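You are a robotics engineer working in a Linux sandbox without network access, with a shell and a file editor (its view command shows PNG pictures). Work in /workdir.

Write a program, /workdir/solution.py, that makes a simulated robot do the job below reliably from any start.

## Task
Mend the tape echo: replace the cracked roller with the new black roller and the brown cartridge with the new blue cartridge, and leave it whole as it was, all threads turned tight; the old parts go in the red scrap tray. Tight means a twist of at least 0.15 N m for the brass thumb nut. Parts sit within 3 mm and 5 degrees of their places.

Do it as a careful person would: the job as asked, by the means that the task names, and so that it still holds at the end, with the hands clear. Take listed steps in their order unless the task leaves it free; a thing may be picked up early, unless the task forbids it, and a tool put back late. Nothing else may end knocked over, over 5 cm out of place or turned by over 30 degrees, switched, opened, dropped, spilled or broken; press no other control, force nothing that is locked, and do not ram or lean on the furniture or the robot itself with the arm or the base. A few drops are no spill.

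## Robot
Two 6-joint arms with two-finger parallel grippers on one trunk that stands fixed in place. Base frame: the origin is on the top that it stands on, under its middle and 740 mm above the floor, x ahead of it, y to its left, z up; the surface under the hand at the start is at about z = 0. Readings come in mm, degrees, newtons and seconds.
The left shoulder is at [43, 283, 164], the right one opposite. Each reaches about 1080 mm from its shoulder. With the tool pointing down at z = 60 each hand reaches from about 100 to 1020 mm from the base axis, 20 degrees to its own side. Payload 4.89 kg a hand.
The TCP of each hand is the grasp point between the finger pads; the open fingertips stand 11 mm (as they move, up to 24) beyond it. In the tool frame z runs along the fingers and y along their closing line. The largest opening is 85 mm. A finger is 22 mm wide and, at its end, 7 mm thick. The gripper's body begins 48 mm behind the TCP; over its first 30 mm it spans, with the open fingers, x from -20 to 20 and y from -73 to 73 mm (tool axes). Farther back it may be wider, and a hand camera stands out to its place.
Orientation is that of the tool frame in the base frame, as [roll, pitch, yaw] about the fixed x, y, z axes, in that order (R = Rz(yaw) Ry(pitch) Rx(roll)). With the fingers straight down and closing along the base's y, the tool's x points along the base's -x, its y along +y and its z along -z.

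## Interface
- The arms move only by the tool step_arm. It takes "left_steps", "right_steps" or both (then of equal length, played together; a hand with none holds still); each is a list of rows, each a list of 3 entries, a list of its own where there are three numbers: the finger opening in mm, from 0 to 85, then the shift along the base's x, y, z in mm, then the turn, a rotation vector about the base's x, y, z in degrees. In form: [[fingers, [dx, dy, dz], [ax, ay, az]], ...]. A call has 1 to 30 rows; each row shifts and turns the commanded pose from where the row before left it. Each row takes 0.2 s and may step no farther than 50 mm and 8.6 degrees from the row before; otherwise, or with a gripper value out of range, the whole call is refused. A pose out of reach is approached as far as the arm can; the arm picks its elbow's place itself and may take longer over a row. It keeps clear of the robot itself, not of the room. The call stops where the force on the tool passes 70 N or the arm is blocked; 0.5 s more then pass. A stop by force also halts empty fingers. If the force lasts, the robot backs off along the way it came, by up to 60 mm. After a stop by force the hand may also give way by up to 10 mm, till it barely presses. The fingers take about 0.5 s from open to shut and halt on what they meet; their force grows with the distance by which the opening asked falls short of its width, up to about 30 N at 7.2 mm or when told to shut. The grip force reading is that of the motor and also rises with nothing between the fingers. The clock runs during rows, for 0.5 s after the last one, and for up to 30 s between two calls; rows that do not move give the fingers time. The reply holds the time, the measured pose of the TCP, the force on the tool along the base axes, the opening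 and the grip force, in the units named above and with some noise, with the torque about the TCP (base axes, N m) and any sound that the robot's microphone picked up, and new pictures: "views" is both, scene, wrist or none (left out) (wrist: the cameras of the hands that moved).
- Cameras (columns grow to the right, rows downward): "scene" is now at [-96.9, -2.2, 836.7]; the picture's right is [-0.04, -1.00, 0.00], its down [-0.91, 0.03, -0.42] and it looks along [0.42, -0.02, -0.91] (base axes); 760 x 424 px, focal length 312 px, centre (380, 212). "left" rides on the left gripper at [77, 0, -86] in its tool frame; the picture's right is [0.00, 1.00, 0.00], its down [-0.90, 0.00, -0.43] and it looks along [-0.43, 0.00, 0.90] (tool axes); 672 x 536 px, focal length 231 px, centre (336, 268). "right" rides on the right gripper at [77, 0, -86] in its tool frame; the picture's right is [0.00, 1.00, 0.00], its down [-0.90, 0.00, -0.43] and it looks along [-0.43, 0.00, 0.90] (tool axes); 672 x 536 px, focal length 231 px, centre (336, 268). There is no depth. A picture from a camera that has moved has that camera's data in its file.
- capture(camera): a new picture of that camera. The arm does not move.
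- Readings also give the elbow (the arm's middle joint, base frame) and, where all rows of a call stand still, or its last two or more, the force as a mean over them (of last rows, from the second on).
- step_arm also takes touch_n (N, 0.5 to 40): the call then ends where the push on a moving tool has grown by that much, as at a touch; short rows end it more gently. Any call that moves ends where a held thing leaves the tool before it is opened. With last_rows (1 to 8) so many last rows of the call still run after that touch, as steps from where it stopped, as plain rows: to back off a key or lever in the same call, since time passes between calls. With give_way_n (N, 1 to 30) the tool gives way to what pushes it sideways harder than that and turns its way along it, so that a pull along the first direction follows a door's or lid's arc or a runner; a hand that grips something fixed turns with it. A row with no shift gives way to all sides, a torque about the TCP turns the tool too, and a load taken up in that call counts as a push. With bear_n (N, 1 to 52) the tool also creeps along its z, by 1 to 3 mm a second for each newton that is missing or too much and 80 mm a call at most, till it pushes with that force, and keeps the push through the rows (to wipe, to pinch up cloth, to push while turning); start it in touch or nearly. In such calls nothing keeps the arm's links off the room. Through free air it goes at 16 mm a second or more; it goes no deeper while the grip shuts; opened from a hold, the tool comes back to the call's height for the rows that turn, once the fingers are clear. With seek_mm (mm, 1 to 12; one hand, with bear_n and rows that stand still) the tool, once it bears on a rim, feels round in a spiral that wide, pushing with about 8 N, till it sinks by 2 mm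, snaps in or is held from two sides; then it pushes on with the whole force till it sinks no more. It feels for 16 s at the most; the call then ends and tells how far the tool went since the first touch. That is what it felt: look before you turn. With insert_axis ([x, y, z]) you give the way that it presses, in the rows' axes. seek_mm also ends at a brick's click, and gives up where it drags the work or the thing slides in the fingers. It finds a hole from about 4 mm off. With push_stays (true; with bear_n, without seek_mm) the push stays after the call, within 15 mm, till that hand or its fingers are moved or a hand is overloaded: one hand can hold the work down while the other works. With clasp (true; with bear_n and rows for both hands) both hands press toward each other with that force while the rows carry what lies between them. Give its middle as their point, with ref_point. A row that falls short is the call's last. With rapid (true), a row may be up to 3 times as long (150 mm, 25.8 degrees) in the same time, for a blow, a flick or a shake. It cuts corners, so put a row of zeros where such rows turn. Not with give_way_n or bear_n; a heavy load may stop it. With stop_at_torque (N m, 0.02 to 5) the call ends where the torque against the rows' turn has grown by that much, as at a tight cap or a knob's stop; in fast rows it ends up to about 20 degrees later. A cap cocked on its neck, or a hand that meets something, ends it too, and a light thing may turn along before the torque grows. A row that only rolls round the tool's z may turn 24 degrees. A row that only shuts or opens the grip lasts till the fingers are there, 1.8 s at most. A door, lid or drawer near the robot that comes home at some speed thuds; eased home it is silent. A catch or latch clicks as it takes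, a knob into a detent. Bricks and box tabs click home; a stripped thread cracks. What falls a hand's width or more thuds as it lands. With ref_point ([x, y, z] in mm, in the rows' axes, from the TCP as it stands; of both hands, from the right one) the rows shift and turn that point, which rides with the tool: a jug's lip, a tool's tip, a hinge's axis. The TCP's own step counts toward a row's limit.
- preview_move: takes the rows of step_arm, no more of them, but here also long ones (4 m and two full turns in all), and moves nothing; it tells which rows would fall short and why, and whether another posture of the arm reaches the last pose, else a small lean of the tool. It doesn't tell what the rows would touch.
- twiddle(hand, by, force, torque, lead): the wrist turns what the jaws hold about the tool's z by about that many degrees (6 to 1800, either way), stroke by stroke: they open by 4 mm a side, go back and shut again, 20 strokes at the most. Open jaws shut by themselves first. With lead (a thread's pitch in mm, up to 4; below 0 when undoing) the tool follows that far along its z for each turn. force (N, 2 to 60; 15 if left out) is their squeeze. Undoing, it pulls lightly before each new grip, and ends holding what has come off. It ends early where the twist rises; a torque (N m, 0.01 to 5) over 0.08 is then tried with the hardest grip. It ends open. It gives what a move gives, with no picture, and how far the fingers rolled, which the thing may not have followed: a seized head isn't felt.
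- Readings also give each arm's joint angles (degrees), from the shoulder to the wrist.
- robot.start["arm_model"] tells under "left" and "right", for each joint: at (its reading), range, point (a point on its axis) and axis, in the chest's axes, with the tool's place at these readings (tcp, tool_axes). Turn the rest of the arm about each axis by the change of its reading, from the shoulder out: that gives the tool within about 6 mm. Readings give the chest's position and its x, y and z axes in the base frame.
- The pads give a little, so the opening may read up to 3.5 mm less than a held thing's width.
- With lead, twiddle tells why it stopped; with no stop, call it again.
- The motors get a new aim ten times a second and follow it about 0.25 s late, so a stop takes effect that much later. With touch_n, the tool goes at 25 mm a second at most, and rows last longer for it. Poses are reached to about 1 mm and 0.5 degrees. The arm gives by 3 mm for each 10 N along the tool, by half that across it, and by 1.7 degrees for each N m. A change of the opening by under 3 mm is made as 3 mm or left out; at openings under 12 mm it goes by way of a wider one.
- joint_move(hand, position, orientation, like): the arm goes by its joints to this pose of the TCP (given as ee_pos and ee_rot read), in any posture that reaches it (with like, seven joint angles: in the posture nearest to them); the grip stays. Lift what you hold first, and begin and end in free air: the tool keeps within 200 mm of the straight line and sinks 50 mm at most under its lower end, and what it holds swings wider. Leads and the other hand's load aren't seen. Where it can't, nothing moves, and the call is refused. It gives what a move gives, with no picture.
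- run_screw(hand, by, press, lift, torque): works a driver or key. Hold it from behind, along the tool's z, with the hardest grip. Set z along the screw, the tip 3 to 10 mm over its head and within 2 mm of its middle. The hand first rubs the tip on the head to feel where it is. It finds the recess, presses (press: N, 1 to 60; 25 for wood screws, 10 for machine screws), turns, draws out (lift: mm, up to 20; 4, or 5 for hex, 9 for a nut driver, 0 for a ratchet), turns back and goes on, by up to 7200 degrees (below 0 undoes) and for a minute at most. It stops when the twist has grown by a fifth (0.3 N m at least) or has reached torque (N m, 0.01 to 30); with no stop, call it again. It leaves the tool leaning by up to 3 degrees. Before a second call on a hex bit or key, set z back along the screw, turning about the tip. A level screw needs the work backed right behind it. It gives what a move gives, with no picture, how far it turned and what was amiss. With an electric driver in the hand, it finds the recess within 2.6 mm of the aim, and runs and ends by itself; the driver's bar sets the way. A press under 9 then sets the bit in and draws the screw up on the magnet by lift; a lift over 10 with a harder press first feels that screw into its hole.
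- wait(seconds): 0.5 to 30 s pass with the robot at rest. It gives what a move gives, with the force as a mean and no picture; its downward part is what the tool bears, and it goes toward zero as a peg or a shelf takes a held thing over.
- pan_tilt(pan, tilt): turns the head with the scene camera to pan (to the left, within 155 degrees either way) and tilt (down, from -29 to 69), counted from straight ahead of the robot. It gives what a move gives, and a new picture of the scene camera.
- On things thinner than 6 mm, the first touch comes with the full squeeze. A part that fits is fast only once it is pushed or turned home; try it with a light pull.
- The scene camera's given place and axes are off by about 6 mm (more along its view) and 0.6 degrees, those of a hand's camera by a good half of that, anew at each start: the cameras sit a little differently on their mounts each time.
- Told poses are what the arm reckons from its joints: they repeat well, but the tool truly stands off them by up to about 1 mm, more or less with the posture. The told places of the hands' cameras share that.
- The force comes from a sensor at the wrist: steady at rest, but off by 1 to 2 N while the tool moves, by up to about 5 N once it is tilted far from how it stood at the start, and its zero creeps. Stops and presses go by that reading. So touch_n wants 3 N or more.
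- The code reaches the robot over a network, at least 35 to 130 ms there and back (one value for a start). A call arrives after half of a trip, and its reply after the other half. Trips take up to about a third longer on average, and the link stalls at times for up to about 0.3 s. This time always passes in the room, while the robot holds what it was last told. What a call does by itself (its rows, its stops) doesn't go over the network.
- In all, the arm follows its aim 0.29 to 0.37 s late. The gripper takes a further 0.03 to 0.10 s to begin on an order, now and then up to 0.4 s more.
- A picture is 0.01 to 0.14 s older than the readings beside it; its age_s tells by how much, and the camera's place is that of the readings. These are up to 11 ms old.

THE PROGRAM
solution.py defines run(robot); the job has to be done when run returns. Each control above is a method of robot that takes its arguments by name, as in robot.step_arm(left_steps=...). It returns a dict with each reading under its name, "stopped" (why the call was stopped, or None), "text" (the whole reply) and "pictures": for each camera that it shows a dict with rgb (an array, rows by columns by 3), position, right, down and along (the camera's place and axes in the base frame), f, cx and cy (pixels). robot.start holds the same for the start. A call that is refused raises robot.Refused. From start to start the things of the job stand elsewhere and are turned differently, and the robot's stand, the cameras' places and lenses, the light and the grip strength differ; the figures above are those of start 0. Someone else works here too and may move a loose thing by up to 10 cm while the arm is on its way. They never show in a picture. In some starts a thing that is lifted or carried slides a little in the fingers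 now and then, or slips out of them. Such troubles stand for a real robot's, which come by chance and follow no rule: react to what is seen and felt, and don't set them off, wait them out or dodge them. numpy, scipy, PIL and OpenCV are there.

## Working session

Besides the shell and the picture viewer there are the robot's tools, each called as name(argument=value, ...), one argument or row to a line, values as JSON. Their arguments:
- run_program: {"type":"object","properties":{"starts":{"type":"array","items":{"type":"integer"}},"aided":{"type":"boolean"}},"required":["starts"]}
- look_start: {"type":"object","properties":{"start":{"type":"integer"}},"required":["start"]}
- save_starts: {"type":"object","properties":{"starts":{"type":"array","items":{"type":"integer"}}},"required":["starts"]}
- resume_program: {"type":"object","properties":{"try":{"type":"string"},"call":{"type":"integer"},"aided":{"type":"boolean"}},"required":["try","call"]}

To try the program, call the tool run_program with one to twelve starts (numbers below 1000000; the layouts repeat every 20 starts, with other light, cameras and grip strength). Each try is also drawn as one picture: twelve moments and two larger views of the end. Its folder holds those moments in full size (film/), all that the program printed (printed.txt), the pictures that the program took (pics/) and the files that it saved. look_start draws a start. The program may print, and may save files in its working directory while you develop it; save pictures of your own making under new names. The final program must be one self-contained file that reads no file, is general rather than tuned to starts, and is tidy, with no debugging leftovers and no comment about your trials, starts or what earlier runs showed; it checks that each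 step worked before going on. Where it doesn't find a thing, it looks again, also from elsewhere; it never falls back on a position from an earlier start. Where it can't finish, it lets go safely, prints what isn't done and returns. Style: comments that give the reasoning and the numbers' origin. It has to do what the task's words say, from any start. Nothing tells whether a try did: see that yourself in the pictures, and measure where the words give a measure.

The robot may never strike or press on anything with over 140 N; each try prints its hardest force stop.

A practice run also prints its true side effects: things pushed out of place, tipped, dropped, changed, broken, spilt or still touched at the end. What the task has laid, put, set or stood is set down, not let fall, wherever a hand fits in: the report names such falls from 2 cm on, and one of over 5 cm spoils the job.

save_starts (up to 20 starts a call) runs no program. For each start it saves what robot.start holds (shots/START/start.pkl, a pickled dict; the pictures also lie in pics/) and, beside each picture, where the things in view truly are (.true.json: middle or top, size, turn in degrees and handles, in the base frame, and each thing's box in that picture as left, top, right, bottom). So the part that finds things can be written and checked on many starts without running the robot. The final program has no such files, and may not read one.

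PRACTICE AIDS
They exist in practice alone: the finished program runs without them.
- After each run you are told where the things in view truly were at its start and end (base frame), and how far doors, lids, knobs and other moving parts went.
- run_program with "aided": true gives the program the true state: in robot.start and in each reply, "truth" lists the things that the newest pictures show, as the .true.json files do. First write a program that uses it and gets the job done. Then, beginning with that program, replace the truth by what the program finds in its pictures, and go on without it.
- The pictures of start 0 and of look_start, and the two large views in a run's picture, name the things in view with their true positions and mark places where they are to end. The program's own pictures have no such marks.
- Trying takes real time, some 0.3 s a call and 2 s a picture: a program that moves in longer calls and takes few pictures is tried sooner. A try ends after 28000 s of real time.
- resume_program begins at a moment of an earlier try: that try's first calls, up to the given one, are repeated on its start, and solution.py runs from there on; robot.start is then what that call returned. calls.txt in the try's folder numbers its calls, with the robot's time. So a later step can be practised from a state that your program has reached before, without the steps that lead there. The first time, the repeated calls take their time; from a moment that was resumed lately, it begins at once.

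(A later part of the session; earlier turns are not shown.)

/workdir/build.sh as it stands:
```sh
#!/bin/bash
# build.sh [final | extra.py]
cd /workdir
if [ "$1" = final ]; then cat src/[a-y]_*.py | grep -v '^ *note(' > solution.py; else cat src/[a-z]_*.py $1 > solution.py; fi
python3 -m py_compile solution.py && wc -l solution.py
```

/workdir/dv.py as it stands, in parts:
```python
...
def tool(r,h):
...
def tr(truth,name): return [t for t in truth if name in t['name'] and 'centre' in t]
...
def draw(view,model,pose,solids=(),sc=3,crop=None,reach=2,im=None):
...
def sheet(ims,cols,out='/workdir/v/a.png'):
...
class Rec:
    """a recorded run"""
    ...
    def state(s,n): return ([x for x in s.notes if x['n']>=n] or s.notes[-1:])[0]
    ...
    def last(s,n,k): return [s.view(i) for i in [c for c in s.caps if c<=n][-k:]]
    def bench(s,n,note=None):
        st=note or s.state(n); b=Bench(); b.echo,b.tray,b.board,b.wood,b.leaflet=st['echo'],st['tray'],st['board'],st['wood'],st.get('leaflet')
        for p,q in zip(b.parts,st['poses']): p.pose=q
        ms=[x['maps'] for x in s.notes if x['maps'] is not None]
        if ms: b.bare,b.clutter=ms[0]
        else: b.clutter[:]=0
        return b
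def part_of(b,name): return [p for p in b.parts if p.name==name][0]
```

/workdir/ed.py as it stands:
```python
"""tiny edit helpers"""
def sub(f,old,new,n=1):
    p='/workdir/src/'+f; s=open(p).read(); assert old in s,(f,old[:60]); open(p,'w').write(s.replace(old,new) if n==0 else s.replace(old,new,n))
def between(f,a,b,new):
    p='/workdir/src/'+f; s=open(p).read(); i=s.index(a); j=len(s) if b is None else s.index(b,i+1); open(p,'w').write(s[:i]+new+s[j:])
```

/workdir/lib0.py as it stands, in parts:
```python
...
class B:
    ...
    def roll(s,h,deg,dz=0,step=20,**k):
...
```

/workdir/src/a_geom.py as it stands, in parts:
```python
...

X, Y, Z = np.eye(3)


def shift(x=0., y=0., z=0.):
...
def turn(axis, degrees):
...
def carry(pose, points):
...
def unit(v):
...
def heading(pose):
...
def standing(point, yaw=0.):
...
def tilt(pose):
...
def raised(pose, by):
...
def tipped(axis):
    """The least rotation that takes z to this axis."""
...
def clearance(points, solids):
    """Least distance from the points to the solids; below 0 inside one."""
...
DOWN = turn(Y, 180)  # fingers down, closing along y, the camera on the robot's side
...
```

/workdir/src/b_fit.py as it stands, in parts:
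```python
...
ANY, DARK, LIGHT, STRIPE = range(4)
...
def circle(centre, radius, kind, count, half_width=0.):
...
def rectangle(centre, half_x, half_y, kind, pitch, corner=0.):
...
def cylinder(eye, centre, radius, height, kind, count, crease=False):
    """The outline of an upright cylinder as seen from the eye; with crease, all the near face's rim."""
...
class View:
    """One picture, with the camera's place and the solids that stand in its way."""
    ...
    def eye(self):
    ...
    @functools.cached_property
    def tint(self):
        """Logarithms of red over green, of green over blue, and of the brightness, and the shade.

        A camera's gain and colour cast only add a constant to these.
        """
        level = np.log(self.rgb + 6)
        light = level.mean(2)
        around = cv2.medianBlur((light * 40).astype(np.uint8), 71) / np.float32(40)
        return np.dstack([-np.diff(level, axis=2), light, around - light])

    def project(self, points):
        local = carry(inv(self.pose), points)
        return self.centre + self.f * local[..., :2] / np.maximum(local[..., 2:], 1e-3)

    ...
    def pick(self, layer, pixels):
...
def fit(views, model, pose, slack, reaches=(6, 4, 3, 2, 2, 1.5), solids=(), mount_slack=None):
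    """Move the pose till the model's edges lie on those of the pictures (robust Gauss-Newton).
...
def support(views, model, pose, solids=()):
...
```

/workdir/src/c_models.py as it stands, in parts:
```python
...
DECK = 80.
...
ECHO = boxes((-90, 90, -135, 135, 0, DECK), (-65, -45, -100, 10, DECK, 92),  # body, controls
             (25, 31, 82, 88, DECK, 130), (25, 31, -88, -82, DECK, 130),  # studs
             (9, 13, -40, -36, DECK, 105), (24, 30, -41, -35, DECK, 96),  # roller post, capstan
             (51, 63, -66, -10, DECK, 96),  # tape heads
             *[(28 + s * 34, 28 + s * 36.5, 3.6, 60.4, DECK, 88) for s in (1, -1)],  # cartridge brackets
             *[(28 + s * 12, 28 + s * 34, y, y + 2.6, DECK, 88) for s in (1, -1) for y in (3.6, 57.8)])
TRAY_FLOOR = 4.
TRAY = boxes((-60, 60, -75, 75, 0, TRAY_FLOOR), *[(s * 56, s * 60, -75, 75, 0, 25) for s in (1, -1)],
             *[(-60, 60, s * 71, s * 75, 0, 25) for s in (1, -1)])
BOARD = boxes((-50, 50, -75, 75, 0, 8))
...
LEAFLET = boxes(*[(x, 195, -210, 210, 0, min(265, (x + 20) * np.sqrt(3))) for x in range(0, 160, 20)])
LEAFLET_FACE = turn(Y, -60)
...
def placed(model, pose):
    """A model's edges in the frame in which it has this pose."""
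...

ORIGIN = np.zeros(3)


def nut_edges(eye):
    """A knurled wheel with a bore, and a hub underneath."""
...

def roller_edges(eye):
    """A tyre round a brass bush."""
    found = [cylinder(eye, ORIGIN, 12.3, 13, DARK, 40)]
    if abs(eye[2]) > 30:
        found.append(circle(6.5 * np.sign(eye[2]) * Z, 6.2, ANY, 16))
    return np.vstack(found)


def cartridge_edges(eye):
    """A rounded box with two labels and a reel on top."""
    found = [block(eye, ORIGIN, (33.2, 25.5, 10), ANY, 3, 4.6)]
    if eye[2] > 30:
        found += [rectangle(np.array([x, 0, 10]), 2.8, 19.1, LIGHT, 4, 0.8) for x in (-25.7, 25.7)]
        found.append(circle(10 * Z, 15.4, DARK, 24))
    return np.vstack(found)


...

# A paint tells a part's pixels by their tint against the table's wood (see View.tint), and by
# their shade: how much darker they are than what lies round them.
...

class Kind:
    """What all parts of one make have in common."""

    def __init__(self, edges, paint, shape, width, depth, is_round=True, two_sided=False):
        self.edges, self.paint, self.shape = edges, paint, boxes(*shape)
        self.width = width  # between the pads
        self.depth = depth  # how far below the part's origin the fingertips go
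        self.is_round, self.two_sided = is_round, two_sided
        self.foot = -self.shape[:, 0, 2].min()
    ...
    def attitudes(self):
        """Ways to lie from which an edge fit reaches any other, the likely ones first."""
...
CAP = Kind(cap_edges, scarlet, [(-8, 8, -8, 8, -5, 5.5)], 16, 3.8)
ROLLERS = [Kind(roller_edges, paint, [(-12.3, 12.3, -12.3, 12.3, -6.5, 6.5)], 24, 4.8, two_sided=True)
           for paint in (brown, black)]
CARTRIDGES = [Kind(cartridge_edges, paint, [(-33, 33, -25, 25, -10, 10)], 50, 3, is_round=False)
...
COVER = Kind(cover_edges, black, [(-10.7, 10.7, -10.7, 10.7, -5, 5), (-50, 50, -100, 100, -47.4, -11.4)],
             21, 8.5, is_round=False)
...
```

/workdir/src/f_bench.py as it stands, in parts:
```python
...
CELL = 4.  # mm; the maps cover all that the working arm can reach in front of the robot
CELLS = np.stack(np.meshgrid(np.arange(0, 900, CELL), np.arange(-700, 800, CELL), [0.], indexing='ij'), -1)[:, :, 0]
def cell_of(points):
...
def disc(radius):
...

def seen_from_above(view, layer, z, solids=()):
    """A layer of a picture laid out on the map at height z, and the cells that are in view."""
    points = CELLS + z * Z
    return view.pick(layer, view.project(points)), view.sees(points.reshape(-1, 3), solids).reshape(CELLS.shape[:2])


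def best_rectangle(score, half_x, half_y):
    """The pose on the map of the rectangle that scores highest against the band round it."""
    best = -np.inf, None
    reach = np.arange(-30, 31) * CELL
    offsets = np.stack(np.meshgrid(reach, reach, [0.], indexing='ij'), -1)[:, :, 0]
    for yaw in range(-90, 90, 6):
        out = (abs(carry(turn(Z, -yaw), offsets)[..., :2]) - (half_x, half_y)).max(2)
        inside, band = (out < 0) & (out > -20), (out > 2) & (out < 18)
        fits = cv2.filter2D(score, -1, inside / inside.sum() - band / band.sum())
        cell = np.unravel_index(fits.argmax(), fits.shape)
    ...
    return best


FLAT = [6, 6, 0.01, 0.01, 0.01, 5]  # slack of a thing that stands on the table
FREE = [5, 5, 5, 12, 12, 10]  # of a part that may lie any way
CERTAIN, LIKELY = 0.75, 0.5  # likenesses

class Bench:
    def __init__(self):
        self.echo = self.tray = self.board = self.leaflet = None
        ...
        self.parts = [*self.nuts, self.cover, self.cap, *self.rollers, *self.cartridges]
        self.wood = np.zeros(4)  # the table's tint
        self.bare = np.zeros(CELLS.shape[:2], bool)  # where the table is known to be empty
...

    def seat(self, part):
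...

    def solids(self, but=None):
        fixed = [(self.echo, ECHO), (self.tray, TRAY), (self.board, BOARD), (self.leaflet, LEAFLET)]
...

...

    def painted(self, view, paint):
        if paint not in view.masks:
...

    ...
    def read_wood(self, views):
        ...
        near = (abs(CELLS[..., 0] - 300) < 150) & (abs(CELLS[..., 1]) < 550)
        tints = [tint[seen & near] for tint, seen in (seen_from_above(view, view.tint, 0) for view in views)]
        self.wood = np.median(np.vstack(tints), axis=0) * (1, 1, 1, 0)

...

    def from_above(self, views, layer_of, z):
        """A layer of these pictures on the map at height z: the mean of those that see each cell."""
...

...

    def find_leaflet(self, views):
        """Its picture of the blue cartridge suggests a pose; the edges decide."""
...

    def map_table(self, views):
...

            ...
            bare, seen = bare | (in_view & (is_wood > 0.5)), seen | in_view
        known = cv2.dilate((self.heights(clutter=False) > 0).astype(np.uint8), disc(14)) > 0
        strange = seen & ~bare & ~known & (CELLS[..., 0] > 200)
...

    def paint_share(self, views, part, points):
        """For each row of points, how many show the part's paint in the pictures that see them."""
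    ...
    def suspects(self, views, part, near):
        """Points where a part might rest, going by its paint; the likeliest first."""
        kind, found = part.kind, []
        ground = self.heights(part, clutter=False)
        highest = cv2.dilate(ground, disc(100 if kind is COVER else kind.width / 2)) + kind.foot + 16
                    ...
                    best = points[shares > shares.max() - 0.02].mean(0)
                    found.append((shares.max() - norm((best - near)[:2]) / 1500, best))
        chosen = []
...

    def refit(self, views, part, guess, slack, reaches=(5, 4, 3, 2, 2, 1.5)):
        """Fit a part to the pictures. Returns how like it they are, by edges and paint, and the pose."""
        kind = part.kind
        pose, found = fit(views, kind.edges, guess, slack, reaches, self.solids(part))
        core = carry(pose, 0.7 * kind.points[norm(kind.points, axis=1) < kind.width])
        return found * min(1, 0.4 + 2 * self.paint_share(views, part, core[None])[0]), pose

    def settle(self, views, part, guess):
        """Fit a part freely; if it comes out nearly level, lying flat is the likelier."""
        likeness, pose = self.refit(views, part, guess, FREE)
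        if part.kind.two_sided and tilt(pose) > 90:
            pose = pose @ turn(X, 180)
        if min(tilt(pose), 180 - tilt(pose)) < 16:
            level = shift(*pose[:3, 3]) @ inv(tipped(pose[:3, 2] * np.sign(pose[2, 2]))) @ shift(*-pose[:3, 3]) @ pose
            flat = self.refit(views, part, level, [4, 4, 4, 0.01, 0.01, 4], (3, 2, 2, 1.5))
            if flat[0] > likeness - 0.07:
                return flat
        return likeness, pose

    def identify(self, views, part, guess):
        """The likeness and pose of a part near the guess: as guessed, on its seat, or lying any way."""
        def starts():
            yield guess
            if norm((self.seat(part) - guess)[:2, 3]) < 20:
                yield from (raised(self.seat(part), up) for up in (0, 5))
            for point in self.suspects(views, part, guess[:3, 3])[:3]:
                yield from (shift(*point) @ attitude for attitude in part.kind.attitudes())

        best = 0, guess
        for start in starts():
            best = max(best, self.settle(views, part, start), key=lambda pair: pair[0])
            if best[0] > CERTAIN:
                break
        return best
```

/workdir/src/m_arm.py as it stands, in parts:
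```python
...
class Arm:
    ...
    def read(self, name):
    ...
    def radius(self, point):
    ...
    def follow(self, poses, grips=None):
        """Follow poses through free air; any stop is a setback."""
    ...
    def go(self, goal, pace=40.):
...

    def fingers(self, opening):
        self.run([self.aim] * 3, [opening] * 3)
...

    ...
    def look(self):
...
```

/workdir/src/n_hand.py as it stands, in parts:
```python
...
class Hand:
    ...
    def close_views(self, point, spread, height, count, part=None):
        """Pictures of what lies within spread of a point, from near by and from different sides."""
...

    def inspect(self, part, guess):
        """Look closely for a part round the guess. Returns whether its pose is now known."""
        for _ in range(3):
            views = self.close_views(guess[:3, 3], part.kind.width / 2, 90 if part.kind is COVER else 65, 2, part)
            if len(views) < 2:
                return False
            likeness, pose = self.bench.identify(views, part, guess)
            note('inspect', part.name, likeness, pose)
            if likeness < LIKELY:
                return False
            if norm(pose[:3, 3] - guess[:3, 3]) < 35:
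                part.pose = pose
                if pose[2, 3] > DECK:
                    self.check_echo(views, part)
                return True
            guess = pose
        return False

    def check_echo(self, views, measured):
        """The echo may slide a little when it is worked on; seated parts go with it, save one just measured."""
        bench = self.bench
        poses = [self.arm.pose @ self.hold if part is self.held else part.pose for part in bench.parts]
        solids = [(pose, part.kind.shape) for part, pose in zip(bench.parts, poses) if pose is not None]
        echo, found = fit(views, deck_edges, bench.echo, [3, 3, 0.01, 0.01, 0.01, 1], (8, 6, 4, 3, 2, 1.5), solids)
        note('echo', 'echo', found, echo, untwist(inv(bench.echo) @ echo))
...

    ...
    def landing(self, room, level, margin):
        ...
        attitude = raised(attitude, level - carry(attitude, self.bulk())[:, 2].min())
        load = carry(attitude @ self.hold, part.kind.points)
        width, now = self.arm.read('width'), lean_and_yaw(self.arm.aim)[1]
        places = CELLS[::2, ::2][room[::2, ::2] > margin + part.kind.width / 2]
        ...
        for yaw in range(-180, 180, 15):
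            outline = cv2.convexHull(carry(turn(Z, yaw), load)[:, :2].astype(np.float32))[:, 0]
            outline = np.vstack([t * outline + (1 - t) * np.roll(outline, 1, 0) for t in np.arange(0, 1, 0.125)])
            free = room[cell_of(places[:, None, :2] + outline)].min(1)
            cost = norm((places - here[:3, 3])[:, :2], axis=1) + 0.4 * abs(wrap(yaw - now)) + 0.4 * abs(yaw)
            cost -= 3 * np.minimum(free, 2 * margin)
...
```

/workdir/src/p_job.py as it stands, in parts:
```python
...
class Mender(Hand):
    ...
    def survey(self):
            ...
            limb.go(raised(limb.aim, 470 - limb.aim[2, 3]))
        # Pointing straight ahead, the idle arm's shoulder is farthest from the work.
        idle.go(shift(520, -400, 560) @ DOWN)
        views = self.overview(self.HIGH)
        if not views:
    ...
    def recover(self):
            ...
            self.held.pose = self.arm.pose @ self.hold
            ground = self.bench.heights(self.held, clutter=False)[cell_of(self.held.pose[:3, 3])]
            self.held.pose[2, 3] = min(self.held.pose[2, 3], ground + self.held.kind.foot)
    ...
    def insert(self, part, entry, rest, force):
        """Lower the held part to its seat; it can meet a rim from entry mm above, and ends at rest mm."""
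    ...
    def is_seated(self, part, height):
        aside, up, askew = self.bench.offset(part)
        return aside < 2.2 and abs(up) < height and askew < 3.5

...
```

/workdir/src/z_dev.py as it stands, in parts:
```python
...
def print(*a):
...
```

View /workdir/v/a.png

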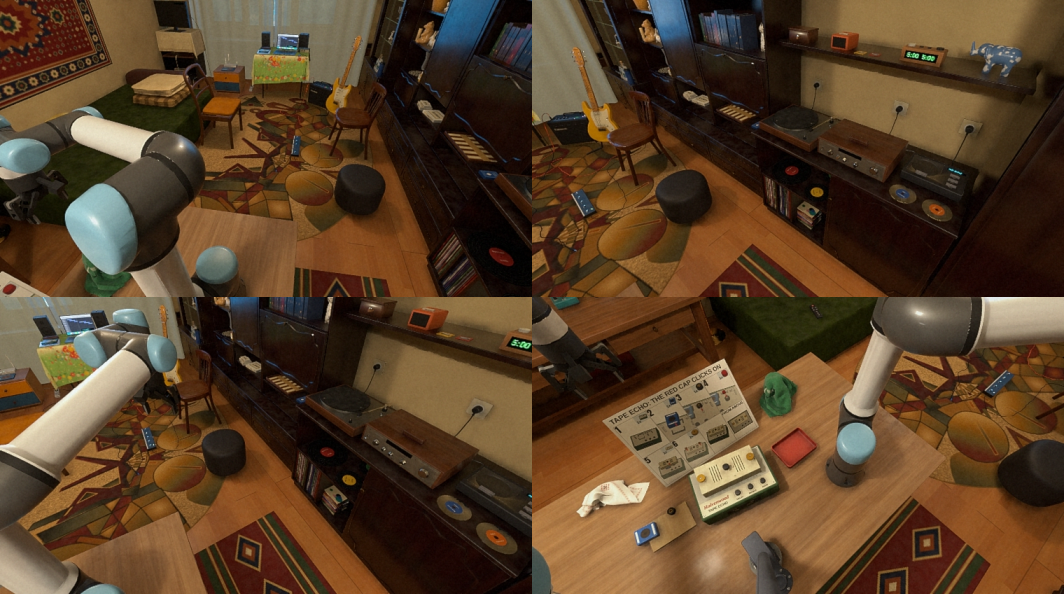

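```bash
cd /workdir; cat > /tmp/e.py <<'E'
import sys; sys.path.insert(0,'/workdir')
from ed import *
sub('p_job.py','''        # Pointing straight ahead, the idle arm's shoulder is farthest from the work.
        idle.go(shift(520, -400, 560) @ DOWN)
''','''        idle.swing_to(-145, 520)  # pointing back and outward, its shoulder is farthest from the work
''')
sub('m_arm.py','''    def fingers(self, opening):''','''    def swing_to(self, bearing, radius):
        """Swing the whole arm round its base, at its height, to this bearing and radius."""
        start, out = self.aim, (self.aim[:3, 3] - self.base) * (1, 1, 0)
        swing, stretch = bearing - np.degrees(np.arctan2(out[1], out[0])), (radius - norm(out)) * unit(out)
        self.follow([standing(self.base, share * swing) @ shift(*(share * stretch - self.base)) @ start
                     for share in np.arange(1, 46) / 45])

    def fingers(self, opening):''')
between('c_models.py','def roller_edges(eye):','def cartridge_edges','''def roller_edges(eye, is_black):
    """A tyre round a brass bush. The perished one is tan, and no darker than the table."""
    found = [cylinder(eye, ORIGIN, 12.3, 13, DARK if is_black else ANY, 40, crease=not is_black)]
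    if abs(eye[2]) > 30:
        found.append(circle(6.5 * np.sign(eye[2]) * Z, 6.2, ANY, 16))
    return np.vstack(found)


''')
sub('c_models.py','''ROLLERS = [Kind(roller_edges, paint, [(-12.3, 12.3, -12.3, 12.3, -6.5, 6.5)], 24, 4.8, two_sided=True)
           for paint in (brown, black)]''','''ROLLERS = [Kind(functools.partial(roller_edges, is_black=paint is black), paint,
                [(-12.3, 12.3, -12.3, 12.3, -6.5, 6.5)], 24, 4.8, two_sided=True) for paint in (brown, black)]''')
between('c_models.py',"# A paint tells","class Kind",'''# A paint tells a part's pixels by their tint against the table's wood (see View.tint), by their
# shade (how much darker they are than what lies round them) and by how odd their hue is there.
def brass(red, yellow, light, shade, odd):
    glaring = (yellow < -0.33) & (light > 0.25)
    return ((yellow > 0.45) & (red < 0.25)) | glaring


def scarlet(red, yellow, light, shade, odd):
    return (red > 0.35) & (yellow < 0.2)


def blue(red, yellow, light, shade, odd):
    return (yellow < -0.42) & (red < -0.3) & (light < 0.3)


def black(red, yellow, light, shade, odd):
    return (light < -0.45) & (shade > 0.45) & (red + yellow < -0.05)


def brown(red, yellow, light, shade, odd):
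    return ((shade > 0.18) | (odd > 0.14)) & (red > -0.1) & (red < 0.28) & (yellow > -0.1) & (yellow < 0.3)


def wood(red, yellow, light, shade, odd):
    return (abs(red) < 0.13) & (abs(yellow) < 0.15) & (light > -0.9)


''')
between('b_fit.py','    def tint(self):','    def project','''    def tint(self):
        """Logarithms of red over green, of green over blue and of the brightness, then shade and oddness.

        A camera's gain and colour cast only add a constant to these.
        """
        level = np.log(self.rgb + 6)
        tint = np.dstack([-np.diff(level, axis=2), level.mean(2)])
        coarse = np.clip((tint + (2, 2, -2)) * 60, 0, 255).astype(np.uint8)
        against = cv2.medianBlur(coarse, 91) / np.float32(60) - coarse / np.float32(60)
        return np.dstack([tint, against[..., 2], norm(against[..., :2], axis=2)])

''')
sub('f_bench.py','np.zeros(4)  # the','np.zeros(5)  # the')
sub('f_bench.py','* (1, 1, 1, 0)','* (1, 1, 1, 0, 0)')
sub('f_bench.py','''    points = CELLS + z * Z
    return view.pick(layer, view.project(points)), view''','''    points = CELLS + z * Z
    return view.pick(layer, view.project(points)), view''')
sub('f_bench.py','''(seen_from_above(view, view.tint, 0) for view in views)]
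        self.wood = np.median(np.vstack(tints), axis=0) * (1, 1, 1, 0, 0)''','''(seen_from_above(view, view.tint[..., :3], 0) for view in views)]
        self.wood[:3] = np.median(np.vstack(tints), axis=0)''')
between('f_bench.py','def best_rectangle','FLAT = ','''def best_rectangle(layer, seen, half_x, half_y):
    """The pose on the map of the rectangle along whose sides the layer steps up inward the most.

    The steps are capped, so that four faint sides count for more than one glaring one.
    """
    slope = [cv2.Sobel(layer, cv2.CV_32F, *order, ksize=5) / 32 for order in ((0, 1), (1, 0))]
    slope = np.dstack(slope) * cv2.erode(seen.astype(np.uint8), disc(8))[..., None]
    best = -np.inf, None
    for yaw in range(-90, 90, 4):
        fits, frame = 0, turn(Z, yaw)
        for axis in (0, 1):
            rim = rectangle(ORIGIN, half_x, half_y, ANY, 2)
            kernel = np.zeros((61, 61), np.float32)
            np.add.at(kernel, tuple(np.round(carry(frame, rim[:, :3])[:, :2].T / CELL + 30).astype(int)),
                      -rim[:, 6 + axis] / len(rim))
            fits += cv2.filter2D(np.clip(slope @ frame[:2, axis], -0.2, 0.2).astype(np.float32), -1, kernel)
        cell = np.unravel_index(fits.argmax(), fits.shape)
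        best = max(best, (fits[cell], standing(CELLS[cell], yaw)), key=lambda pair: pair[0])
    return best[1]


''')
between('f_bench.py','    def from_above(self','    def find_leaflet','''    def find_rectangle(self, views, layer_of, shape, model):
        """The pose of a flat thing that stands out in a layer of the pictures, or None."""
        best, (half_x, half_y, height) = (0.4, None), shape[:, 1].max(0)
        for view in views:
            guess = best_rectangle(*seen_from_above(view, layer_of(view), height, self.solids()), half_x, half_y)
            pose, found = fit(views, model, guess, FLAT, (6, 4, 3, 2, 2), self.solids())
            note('rect', 'x', found, pose)
            best = max(best, (found, pose), key=lambda pair: pair[0])
        return best[1]

    def find_tray(self, views):
        self.tray = None
        self.tray = self.find_rectangle(views, lambda view: self.painted(view, scarlet), TRAY, tray_edges)
        return self.tray is not None

    def find_board(self, views):
        """The board is wood too, but paler and less red than the table."""
        self.board = None
        self.board = self.find_rectangle(views, lambda view: view.tint[..., 2] - view.tint[..., 0], BOARD, board_edges)

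''')
sub('c_models.py',"ORIGIN = np.zeros(3)\n\n\n","\n")
sub('a_geom.py',"X, Y, Z = np.eye(3)\n","X, Y, Z = np.eye(3)\nORIGIN = np.zeros(3)\n")
between('f_bench.py','    def refit(self',None,'''    def refit(self, views, part, guess, slack, reaches=(5, 4, 3, 2, 2, 1.5)):
        """Fit a part to the pictures. Returns how like it they are, by edges and paint, and the pose."""
        kind = part.kind
        pose, found = fit(views, kind.edges, guess, slack, reaches, self.solids(part))
        core = carry(pose, 0.7 * kind.points[norm(kind.points, axis=1) < kind.width])
        return found * min(1, 0.3 + 2.5 * self.paint_share(views, part, core[None])[0]), pose

    def can_lie(self, part, pose):
        """A part neither floats, nor sinks into the table, nor takes the place of another."""
        points = carry(pose, part.kind.points)
        others = [(other.pose, other.kind.shape) for other in self.parts
                  if other.pose is not None and other is not part and COVER not in (other.kind, part.kind)]
        rests = (points[:, 2] - self.clutter[cell_of(points)]).min() < 13 or clearance(points, self.solids(part)) < 8
        return rests and points[:, 2].min() > -6 and clearance(carry(pose, 0.5 * part.kind.points), others) > 0

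    def settle(self, views, part, guess, reaches=(5, 4, 3, 2, 2, 1.5)):
        """Fit a part freely; if it comes out nearly level, lying flat on what is under it is the likelier."""
        likeness, pose = self.refit(views, part, guess, FREE, reaches)
        if part.kind.two_sided and tilt(pose) > 90:
            pose = pose @ turn(X, 180)
        if min(tilt(pose), 180 - tilt(pose)) < 16:
            level = shift(*pose[:3, 3]) @ inv(tipped(pose[:3, 2] * np.sign(pose[2, 2]))) @ shift(*-pose[:3, 3]) @ pose
            points = carry(level, part.kind.points)
            gaps = points[:, 2].min() - np.array([0, TRAY_FLOOR if self.over(self.tray, TRAY, pose) else 0,
                                                  8 if self.over(self.board, BOARD, pose) else 0])
            gap = gaps[abs(gaps).argmin()]
            level, play = (raised(level, -gap), 0.3) if abs(gap) < 3 else (level, 4)
            flat = self.refit(views, part, level, [4, 4, play, 0.01, 0.01, 4], (3, 2, 2, 1.5))
            if flat[0] > likeness - 0.07:
                likeness, pose = flat
        return likeness * (1 if self.can_lie(part, pose) else 0.4), pose

    @staticmethod
    def over(frame, shape, pose):
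        return frame is not None and (abs(carry(inv(frame), pose[:3, 3])[:2]) < shape[:, 1, :2].max(0)).all()

    def identify(self, views, part, guess):
        """The likeness and pose of a part near the guess: as guessed, on its seat, or lying any way."""
        wide = (part.kind.width / 4, part.kind.width / 6, 4, 3, 2, 2, 1.5)

        def starts():
            yield guess
            if norm((self.seat(part) - guess)[:2, 3]) < 20:
                yield from (raised(self.seat(part), up) for up in (0, 5))
            for point in self.suspects(views, part, guess[:3, 3])[:3]:
                yield from (shift(*point) @ attitude for attitude in part.kind.attitudes())
            middle = shift(*best[1][:3, 3])  # by now a better middle than the paint gives
            yield from (middle @ attitude for attitude in part.kind.attitudes())

        best = 0, guess
        for start in starts():
            likeness, pose = self.settle(views, part, start, wide if best[0] else wide[2:])
            if tilt(pose) > 90 and likeness > 0.3:  # a bare outline fits either way up
                upright = self.settle(views, part, pose @ turn(X, 180))
                likeness, pose = upright if upright[0] > likeness - 0.1 else (likeness, pose)
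            best = max(best, (likeness, pose), key=lambda pair: pair[0])
            if best[0] > CERTAIN:
                break
        return best
''')
sub('n_hand.py','''            outline = cv2.convexHull(carry(turn(Z, yaw), load)[:, :2].astype(np.float32))[:, 0]
            outline = np.vstack([t * outline + (1 - t) * np.roll(outline, 1, 0) for t in np.arange(0, 1, 0.125)])
            free = room[cell_of(places[:, None, :2] + outline)].min(1)
''','''            free = room[cell_of(places[:, None] + carry(turn(Z, yaw), footprint))].min(1)
''')
sub('n_hand.py',"        load = carry(attitude @ self.hold, part.kind.points)\n","        footprint = np.unique(np.round(carry(attitude @ self.hold, part.kind.points) * (1, 1, 0) / CELL), axis=0) * CELL\n")
E
python3 /tmp/e.py && ./build.sh
sed -i "s/^        for p,q in zip(b.parts,st\['poses'\]): p.pose=q/        b.wood=np.r_[b.wood[:3],0,0]\n&/" dv.py
cat > /tmp/a.py <<'E'
exec(open('/workdir/dv.py').read())
import time
def note(tag,name,f,p): print('   %.2f'%f,p[:2,3],round(heading(p)),end='')
for s in (0,1,2,3,9,12):
    R=Rec('025_start%d'%s); V=[R.view(i,R.state(60)['mount']) for i in R.caps[:3]]; b=R.bench(30); t0=time.time()
    b.tray=b.board=None; b.find_leaflet(V); print(s,'leaflet',support(V,placed(leaflet_edges,LEAFLET_FACE),b.leaflet).round(2)); b.find_tray(V); print(); b.find_board(V); print(' t',round(time.time()-t0))
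E
python3 /tmp/a.py
```

```text
1706 solution.py
0 leaflet 0.69
   0.59 [ 312.81 -223.14] -8   0.61 [ 312.07 -224.22] -8   0.61 [ 312.07 -224.22] -8
   0.77 [346.29 288.03] -7   0.16 [ 622.94 -398.31] -27   0.27 [ 641.07 -370.53] 2 t 6
1 leaflet 0.68
   0.06 [ 38.08 652.  ] -90   0.63 [ 257.48 -326.51] 2   0.63 [ 257.3  -326.49] 2
   0.72 [297.73 189.41] -4   0.13 [ 577.89 -544.26] 63   0.16 [ 571.11 -486.78] 32 t 6
2 leaflet 0.71
   0.77 [ 432.79 -222.78] -6   0.78 [ 432.69 -222.87] -6   0.79 [ 432.63 -223.01] -5
   0.74 [404.17 279.6 ] -3   0.74 [404.21 279.62] -3   0.34 [ 692.18 -372.66] 1 t 7
3 leaflet 0.72
   0.66 [ 323.57 -226.19] -27   0.64 [ 324.02 -226.8 ] -26   0.66 [ 323.55 -226.53] -27
   0.80 [351.17 284.91] 4   0.13 [ 625.61 -398.28] -26   0.15 [ 621.39 -375.15] 28 t 6
9 leaflet 0.75
   0.66 [ 383.88 -306.67] -15   0.84 [ 380.59 -319.19] -15   0.84 [ 380.47 -319.26] -15
   0.74 [371.81 178.52] -6   0.74 [371.81 178.51] -6   0.16 [ 684.64 -493.67] 34 t 6
12 leaflet 0.64
   0.54 [ 227.52 -217.51] -16   0.71 [ 224.  -227.8] -18   0.70 [ 223.97 -228.05] -18
   0.83 [174.8  282.77] -3   0.83 [174.8  282.77] -3   0.24 [ 277.23 -670.62] -4 t 5
```

```bash
cd /workdir; cat > /tmp/e.py <<'E'
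import sys; sys.path.insert(0,'/workdir')
from ed import *
sub('f_bench.py','''        """The board is wood too, but paler and less red than the table."""
        self.board = None
        self.board = self.find_rectangle(views, lambda view: view.tint[..., 2] - view.tint[..., 0], BOARD, board_edges)
''','''        """The board is wood too, but paler and less red than the table; other hues are left out."""
        def paleness(view):
            red, yellow, light = np.moveaxis(view.tint - self.wood, 2, 0)[:3]
            return np.where((abs(red) < 0.3) & (abs(yellow) < 0.25), light - red, np.nan).astype(np.float32)

        self.board = None
        self.board = self.find_rectangle(views, paleness, BOARD, board_edges)
''')
sub('f_bench.py',"slope = np.dstack(slope) *","slope = np.nan_to_num(np.dstack(slope)) *")
E
python3 /tmp/e.py; python3 /tmp/a.py | grep " t " | cut -c1-110
cat > /workdir/idtest.py <<'E'
"""idtest.py pattern runs...: identify again on the recorded close views"""
exec(open('/workdir/dv.py').read())
import time
KEY={'red cap':'roller cap','new roller':'black roller','cover':'head cover'}; OFF={'nut':-1.6,'head cover':-20.4,'roller cap':.5}
pat=sys.argv[1]
for run in sys.argv[2:]:
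    R=Rec(run)
    for k,x in enumerate(R.notes):
        if x['tag']!='inspect' or not any(q in x['name'] for q in pat.split(',')): continue
        n=x['n']; b=R.bench(n,x); p=part_of(b,x['name']); V=R.last(n,2); key='nut' if 'nut' in p.name else KEY.get(p.name,p.name)
        if b.board is None or x['n']<62:
            H=[R.view(i,x['mount']) for i in R.caps[:3]]; b.find_board(H)
        ts=[t for v in V for t in tr(v.truth or [],key)]
        mid=np.mean([v.tool[:3,3] for v in V],0); t=min(ts,key=lambda t:norm((t['centre']-mid)[:2])) if ts else None
        near=t is not None and norm((t['centre']-mid)[:2])<90
        guess=shift(*(np.array(t['centre'])+(4,-3,4))) if near else shift(*mid[:2],10)
        if near and norm(guess[:3,3]-b.seat(p)[:3,3])<9: guess=b.seat(p)
        t0=time.time(); l,P=b.identify(V,p,guess); dt=time.time()-t0
        e=(carry(P,OFF.get(key,0)*Z)-t['centre']).round(1) if t else None
        print(run[9:],n,p.name,'near' if near else 'ABSENT','old %.2f new %.2f'%(x['score'],l),'tilt %.0f/%s'%(tilt(P),t and t['tilt']),e,'z',round(P[2,3]),'%.1fs'%dt)
E
python3 idtest.py cracked,blue 025_start{0,1,2} > /tmp/o1 & python3 idtest.py cracked,blue 025_start{3,9,12} > /tmp/o2; wait; cat /tmp/o1 /tmp/o2
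```

```text
   0.77 [346.27 288.01] -7   0.77 [346.27 288.01] -7   0.15 [ 189.05 -219.44] -6 t 6
   0.72 [297.73 189.41] -4   0.72 [297.72 189.41] -4   0.43 [321.25 163.17] -94 t 6
   0.74 [404.06 279.61] -3   0.74 [404.17 279.6 ] -3   0.15 [ 212.23 -185.64] 81 t 7
   0.03 [353.97 426.24] -88   0.80 [351.19 284.92] 4   0.80 [351.19 284.91] 4 t 7
   0.74 [371.81 178.5 ] -6   0.74 [371.82 178.51] -6   0.74 [371.82 178.51] -6 t 7
   0.09 [386.89 338.82] -97   0.83 [174.81 282.76] -3   0.20 [ 186.28 -386.88] -2 t 5
0 36 blue cartridge near old 0.46 new 0.92 tilt 11/11 [-1.1 -0.5 -0.4] z 17 0.2s
0 42 blue cartridge ABSENT old 0.31 new 0.39 tilt 88/11 [ 275.  -274.5  178. ] z 195 3.1s
0 48 blue cartridge ABSENT old 0.44 new 0.50 tilt 91/11 [ 279.6 -281.6  172.5] z 190 3.3s
0 224 cracked roller near old 0.94 new 0.79 tilt 0/0 [-1.2  0.  -2. ] z 88 0.1s
0 230 cracked roller ABSENT old 0.55 new 0.57 tilt 31/None None z 27 1.9s
0 236 cracked roller ABSENT old 0.73 new 0.35 tilt 62/None None z 9 2.0s
0 251 cracked roller near old 0.46 new 0.83 tilt 0/0 [-1.1 -0.2 -1.6] z 88 0.1s
0 257 cracked roller ABSENT old 0.66 new 0.36 tilt 65/None None z 8 1.9s
0 263 cracked roller ABSENT old 0.50 new 0.24 tilt 19/None None z 25 1.9s
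0 269 cracked roller ABSENT old 0.59 new 0.76 tilt 0/0 [3.2 1.5 1.9] z 92 0.7s
0 275 cracked roller near old 0.76 new 0.82 tilt 0/0 [-1.3  0.  -1.7] z 88 0.1s
0 281 cracked roller ABSENT old 0.55 new 0.63 tilt 34/None None z 24 1.8s
0 287 cracked roller ABSENT old 0.74 new 0.70 tilt 44/0 [ 409.  -364.6  -77.7] z 12 1.6s
0 293 cracked roller near old 0.95 new 0.77 tilt 0/0 [-1.1 -0.  -1.9] z 88 0.1s
0 299 cracked roller ABSENT old 0.60 new 0.56 tilt 31/None None z 27 1.9s
0 323 cracked roller ABSENT old 0.77 new 0.51 tilt 36/0 [-3.7 -9.6 -3.5] z 87 1.7s
0 329 cracked roller ABSENT old 0.43 new 0.34 tilt 45/None None z 11 1.8s
0 335 cracked roller ABSENT old 0.64 new 0.38 tilt 65/None None z 10 1.7s
0 341 cracked roller ABSENT old 0.38 new 0.16 tilt 34/None None z 13 1.7s
0 347 cracked roller near old 0.43 new 0.88 tilt 0/0 [-1.  -0.3 -2.4] z 88 0.1s
0 353 cracked roller ABSENT old 0.45 new 0.23 tilt 74/None None z 129 1.7s
1 36 blue cartridge near old 0.96 new 0.95 tilt 0/0 [ 0.5 -0.3 -0.2] z 18 0.4s
1 232 cracked roller near old 0.54 new 0.78 tilt 0/0 [ 0.9  0.3 -1.4] z 89 0.1s
1 239 cracked roller near old 0.49 new 0.81 tilt 0/0 [ 0.6  0.4 -0.5] z 90 0.1s
1 254 cracked roller near old 0.50 new 0.83 tilt 0/0 [ 0.6  0.4 -0.7] z 89 0.1s
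1 289 cracked roller near old 0.45 new 0.84 tilt 0/0 [ 0.4  0.7 -0.8] z 10 0.3s
1 311 cracked roller near old 0.52 new 0.90 tilt 0/0 [ 0.2  0.9 -0.6] z 10 0.3s
1 317 cracked roller ABSENT old 0.36 new 0.90 tilt 0/0 [ 0.5  0.9 -0.6] z 10 0.3s
1 390 cracked roller ABSENT old 0.40 new 0.41 tilt 26/None None z 35 2.0s
1 396 cracked roller ABSENT old 0.33 new 0.43 tilt 39/0 [-0.5 -1.9  5.8] z 17 2.0s
1 421 cracked roller ABSENT old 0.56 new 0.92 tilt 0/0 [ 0.2  1.  -0.6] z 10 0.8s
1 427 cracked roller ABSENT old 0.30 new 0.34 tilt 89/None None z 60 1.9s
1 438 cracked roller near old 0.49 new 0.91 tilt 0/0 [ 0.3  0.8 -0.7] z 10 0.3s
1 444 cracked roller ABSENT old 0.46 new 0.40 tilt 69/None None z 37 1.8s
1 451 cracked roller ABSENT old 0.39 new 0.92 tilt 0/0 [ 0.6  0.1 -0.7] z 10 0.7s
2 36 blue cartridge near old 0.66 new 0.86 tilt 12/12 [ 0.3  0.1 -0.9] z 17 2.2s
2 212 cracked roller near old 0.50 new 0.78 tilt 0/0 [ 1.2 -0.1 -1.2] z 89 0.1s
2 227 cracked roller near old 0.63 new 0.83 tilt 0/0 [ 1.  -0.1 -1.2] z 89 0.1s
2 233 cracked roller ABSENT old 0.38 new 0.15 tilt 36/None None z -4 1.9s
2 306 cracked roller ABSENT old 0.48 new 0.54 tilt 86/0 [304.5 -11.6  20.7] z 111 2.0s
2 312 cracked roller ABSENT old 0.71 new 0.57 tilt 83/0 [308.3  -1.2  26.2] z 116 1.8s
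2 318 cracked roller ABSENT old 0.33 new 0.38 tilt 88/None None z 6 1.9s
2 342 cracked roller near old 0.72 new 0.82 tilt 0/0 [ 0.8 -0.2 -1. ] z 89 0.1s
2 348 cracked roller ABSENT old 0.32 new 0.56 tilt 33/None None z 14 1.7s
2 354 cracked roller ABSENT old 0.49 new 0.18 tilt 0/None None z 3 1.8s
2 360 cracked roller ABSENT old 0.67 new 0.46 tilt 71/0 [346.4 233.3  75.7] z 166 1.7s
2 366 cracked roller ABSENT old 0.37 new 0.07 tilt 25/None None z 12 1.6s
2 372 cracked roller ABSENT old 0.37 new 0.30 tilt 75/None None z 18 1.8s
3 36 blue cartridge near old 0.97 new 0.96 tilt 0/0 [ 0.8  0.1 -0.4] z 18 0.2s
3 199 cracked roller near old 0.53 new 0.79 tilt 0/0 [ 0.8 -0.  -1.3] z 89 0.1s
3 226 cracked roller near old 0.78 new 0.93 tilt 0/0 [ 0.5 -0.3 -0.8] z 10 0.3s
3 232 cracked roller ABSENT old 0.28 new 0.91 tilt 0/0 [ 1.1 -0.4 -1.4] z 10 0.3s
3 247 cracked roller ABSENT old 0.76 new 0.52 tilt 44/0 [142.1 138.2  -2.7] z 8 2.0s
3 253 cracked roller ABSENT old 0.44 new 0.89 tilt 0/0 [ 0.5 -2.2 -4.1] z 7 0.3s
3 259 cracked roller ABSENT old 0.34 new 0.92 tilt 0/0 [ 1.4 -0.6 -0.6] z 10 0.3s
3 265 cracked roller near old 0.35 new 0.88 tilt 0/0 [ 1.  -0.  -1.1] z 10 0.3s
3 271 cracked roller near old 0.52 new 0.82 tilt 0/0 [ 0.7  0.4 -0.7] z 10 0.3s
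3 277 cracked roller ABSENT old 0.56 new 0.89 tilt 0/0 [ 1.4  0.4 -0.6] z 10 0.3s
3 283 cracked roller ABSENT old 0.40 new 0.87 tilt 0/0 [ 0.4 -2.7 -4.4] z 7 1.5s
3 307 cracked roller ABSENT old 0.40 new 0.57 tilt 0/0 [ 3.2 -0.4 -9.7] z 1 2.0s
3 313 cracked roller near old 0.36 new 0.90 tilt 0/0 [ 0.7 -0.1 -0.8] z 10 0.2s
3 319 cracked roller ABSENT old 0.64 new 0.47 tilt 34/None None z 11 1.9s
3 325 cracked roller ABSENT old 0.30 new 0.63 tilt 42/None None z 17 1.8s
3 331 cracked roller near old 0.30 new 0.85 tilt 0/0 [ 0.6  0.1 -0.6] z 10 0.3s
9 36 blue cartridge near old 0.93 new 0.93 tilt 0/0 [ 1.1  0.5 -0.2] z 18 0.4s
9 200 cracked roller near old 0.93 new 0.86 tilt 0/0 [ 1.4  0.3 -1.3] z 89 0.1s
9 206 cracked roller ABSENT old 0.44 new 0.24 tilt 5/None None z 3 1.8s
9 221 cracked roller near old 0.65 new 0.87 tilt 0/0 [ 1.5  0.2 -1.4] z 89 0.1s
9 227 cracked roller ABSENT old 0.69 new 0.22 tilt 27/None None z 11 2.0s
9 233 cracked roller ABSENT old 0.35 new 0.40 tilt 85/None None z 33 2.0s
9 239 cracked roller ABSENT old 0.50 new 0.31 tilt 86/None None z 7 1.9s
9 245 cracked roller ABSENT old 0.46 new 0.33 tilt 74/None None z 21 1.9s
9 251 cracked roller ABSENT old 0.51 new 0.42 tilt 39/0 [ 284.  -198.5  -44.6] z 45 1.7s
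9 257 cracked roller ABSENT old 0.36 new 0.58 tilt 70/0 [439.8 415.  -79.6] z 10 1.7s
9 263 cracked roller ABSENT old 0.49 new 0.35 tilt 75/0 [353.6 221.2  68.8] z 159 1.6s
9 287 cracked roller near old 0.49 new 0.81 tilt 0/0 [ 1.2  0.1 -0.3] z 90 0.1s
9 295 cracked roller ABSENT old 0.53 new 0.77 tilt 23/None None z 10 0.8s
9 301 cracked roller ABSENT old 0.66 new 0.62 tilt 46/None None z 16 1.7s
9 307 cracked roller ABSENT old 0.46 new 0.43 tilt 82/0 [  68.  -195.4  -81.8] z 8 1.7s
9 313 cracked roller ABSENT old 0.27 new 0.52 tilt 75/0 [155.  -67.3 -48.1] z 42 1.9s
9 319 cracked roller ABSENT old 0.53 new 0.25 tilt 33/0 [  63.9 -204.3  -84. ] z 6 1.9s
9 325 cracked roller ABSENT old 0.36 new 0.43 tilt 90/None None z 17 1.9s
12 36 blue cartridge ABSENT old 0.68 new 0.87 tilt 10/9 [ 0.3  0.9 -1.3] z 15 2.2s
12 42 blue cartridge near old 0.94 new 0.94 tilt 9/9 [-0.1  0.3 -1.2] z 15 1.8s
12 217 cracked roller near old 0.63 new 0.87 tilt 0/0 [ 0.4  0.4 -1.7] z 88 0.1s
12 246 cracked roller near old 0.32 new 0.89 tilt 0/0 [ 0.   0.5 -0.8] z 10 0.3s
12 261 cracked roller ABSENT old 0.42 new 0.87 tilt 0/0 [-0.   1.8 -0.6] z 10 0.3s
12 267 cracked roller ABSENT old 0.53 new 0.38 tilt 31/None None z 74 2.0s
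12 273 cracked roller ABSENT old 0.50 new 0.43 tilt 24/None None z 37 1.9s
12 279 cracked roller ABSENT old 0.48 new 0.30 tilt 88/None None z 9 2.1s
12 285 cracked roller ABSENT old 0.45 new 0.77 tilt 0/0 [-0.3  1.8 -0.6] z 10 0.3s
12 291 cracked roller ABSENT old 0.50 new 0.82 tilt 0/0 [ 0.2  1.1 -0.6] z 10 0.3s
12 315 cracked roller ABSENT old 0.32 new 0.89 tilt 1/0 [ 4.1 -1.9  2.4] z 13 0.7s
12 321 cracked roller ABSENT old 0.54 new 0.89 tilt 0/0 [-0.3  1.7 -0.7] z 10 0.4s
12 327 cracked roller ABSENT old 0.66 new 0.92 tilt 0/0 [-1.2  1.3 -0.5] z 11 0.4s
12 333 cracked roller ABSENT old 0.65 new 0.45 tilt 87/None None z 73 2.0s
12 339 cracked roller ABSENT old 0.65 new 0.81 tilt 0/0 [ 0.4  0.9 -0.6] z 10 0.3s
12 412 cracked roller near old 0.36 new 0.86 tilt 0/0 [-0.4  1.1 -0.6] z 10 0.3s
```

```bash
cd /workdir; python3 idtest.py nut,cap,new,cover 025_start{0,1,2} > /tmp/o1 & python3 idtest.py nut,cap,new,cover 025_start{3,9,12} > /tmp/o2; wait; cat /tmp/o1 /tmp/o2 | awk '{for(i=1;i<=NF;i++) if($i=="new" && $(i+1)+0>0) v=$(i+1); if(v<0.86 || $0~/ABSENT/ || $0!~/tilt 0\/0/) print}'; cat > /tmp/a.py <<'E'
exec(open('/workdir/dv.py').read())
R=Rec('025_start1'); n=120; b=R.bench(n); p=b.nuts[0]; V=R.last(n,2); b.find_board([R.view(i,R.state(60)['mount']) for i in R.caps[:3]])
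l,P=b.identify(V,p,shift(238,164,12)); print(l,tilt(P),P[:3,3])
sheet([draw(v,p.kind.edges,P,b.solids(p),sc=4,crop=260) for v in V],2)
E
python3 /tmp/a.py
```

```text
1 44 new roller ABSENT old 0.71 new 0.76 tilt 37/0 [  95.8 -289.5   55. ] z 70 1.7s
1 50 new roller ABSENT old 0.40 new 0.62 tilt 70/0 [ 269.6 -673.7   -6.2] z 9 1.7s
1 62 left thumb nut near old 0.84 new 0.84 tilt 0/0 [0.6 0.1 0.8] z 124 0.1s
1 120 left thumb nut near old 0.67 new 0.93 tilt 46/46 [ 0.5  0.5 -1. ] z 10 1.8s
1 205 red cap near old 0.82 new 0.82 tilt 0/0 [0.8 0.5 0.5] z 102 0.1s
2 42 new roller near old 0.96 new 0.96 tilt 39/39 [ 1.1 -0.5 -1.1] z 12 0.4s
3 48 left thumb nut near old 0.84 new 0.84 tilt 0/0 [0.9 0.1 0.3] z 124 0.1s
9 194 red cap near old 0.84 new 0.84 tilt 0/0 [ 1.5  0.5 -0.5] z 5 0.2s
0.927494532259007 46.06652581231215 [237.35 163.59  10.12]
```

```bash
cd /workdir; cat > /tmp/e.py <<'E'
import sys; sys.path.insert(0,'/workdir')
from ed import *
between('f_bench.py','    def solids(self, but=None):','    def painted','''    def supports(self, but=None):
        """The solids that a part can rest on."""
        fixed = [(self.echo, ECHO), (self.tray, TRAY), (self.board, BOARD)]
        loose = [(part.pose, part.kind.shape) for part in self.parts if part is not but]
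        return [solid for solid in fixed + loose if solid[0] is not None]

    def solids(self, but=None):
        return self.supports(but) + ([] if self.leaflet is None else [(self.leaflet, LEAFLET)])

    def heights(self, but=None):
        return np.maximum(height_map(self.solids(but)), self.clutter)

''')
sub('f_bench.py','def seen_from_above','''def height_map(solids):
    """The highest of the solids over each cell."""
    corners = [carry(pose, list(itertools.product(*box.T))) for pose, shape in solids for box in shape]
    heights = np.zeros(CELLS.shape[:2], np.float32)
    for box in sorted(corners, key=lambda box: box[:, 2].max()):
        cv2.fillConvexPoly(heights, cv2.convexHull(np.c_[cell_of(box)[::-1]].astype(np.int32)), box[:, 2].max())
    return heights


def seen_from_above''')
sub('f_bench.py',"self.heights(clutter=False) > 0","height_map(self.solids()) > 0")
sub('f_bench.py',"self.heights(part, clutter=False)","height_map(self.supports(part))")
sub('f_bench.py',"or clearance(points, self.solids(part)) < 8","or clearance(points, self.supports(part)) < 8")
sub('f_bench.py',"found.append((shares.max() - norm((best - near)[:2]) / 1500, best))","on_cloth = self.clutter[cell_of(best)] > 25\n                    found.append((shares.max() - norm((best - near)[:2]) / 600 - 0.5 * on_cloth, best))")
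sub('f_bench.py',"CERTAIN, LIKELY = 0.75, 0.5","CERTAIN, LIKELY = 0.78, 0.6")
sub('f_bench.py',"            note('rect', 'x', found, pose)\n","")
sub('p_job.py',"self.bench.heights(self.held, clutter=False)[","height_map(self.bench.supports(self.held))[")
sub('p_job.py',"return aside < 2.2 and abs(up) < height and askew < 3.5","return aside < 2.2 and -4 < up < height and askew < 3.5")
between('n_hand.py','    def inspect(self','    def check_echo','''    def inspect(self, part, guess):
        """Look closely for a part round the guess. Returns whether its pose is now known.

        A find that is doubtful, or far from the middle of the pictures, has to stand a second look.
        """
        for again in range(3):
            height = (90 if part.kind is COVER else 65) + 12 * (again % 2)
            views = self.close_views(guess[:3, 3], part.kind.width / 2, height, 2, part)
            if len(views) < 2:
                return False
            likeness, pose = self.bench.identify(views, part, guess)
            note('inspect', part.name, likeness, pose)
            if likeness < LIKELY:
                return False
            off = norm(pose[:3, 3] - guess[:3, 3])
            if (likeness > CERTAIN and off < 30) or (again and off < 3):
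                part.pose = pose
                if pose[2, 3] > DECK:
                    self.check_echo(views, part)
                return True
            guess = pose
        return False

''')
E
python3 /tmp/e.py && ./build.sh && python3 idtest.py blue,new 025_start{0,1}
```

```text
1723 solution.py
0 36 blue cartridge near old 0.46 new 0.92 tilt 11/11 [-1.1 -0.5 -0.4] z 17 0.2s
0 42 blue cartridge ABSENT old 0.31 new 0.00 tilt 0/11 [ 313.8 -274.2   -7. ] z 10 1.0s
0 48 blue cartridge ABSENT old 0.44 new 0.00 tilt 0/11 [ 304.6 -342.8   -7. ] z 10 0.9s
0 54 new roller near old 0.99 new 0.94 tilt 0/0 [-1.3  0.2 -0.9] z 14 0.2s
0 60 new roller near old 0.98 new 0.97 tilt 0/0 [-1.2  0.1 -0.8] z 14 0.2s
1 36 blue cartridge near old 0.96 new 0.95 tilt 0/0 [ 0.5 -0.3 -0.2] z 18 0.5s
1 44 new roller ABSENT old 0.71 new 0.28 tilt 40/0 [-229.6 -544.2    7.1] z 22 1.8s
1 50 new roller ABSENT old 0.40 new 0.32 tilt 51/0 [ -14.1 -201.7  104.9] z 120 1.9s
1 56 new roller near old 0.99 new 0.99 tilt 0/0 [ 0.1 -0.1 -0.9] z 14 0.2s
```

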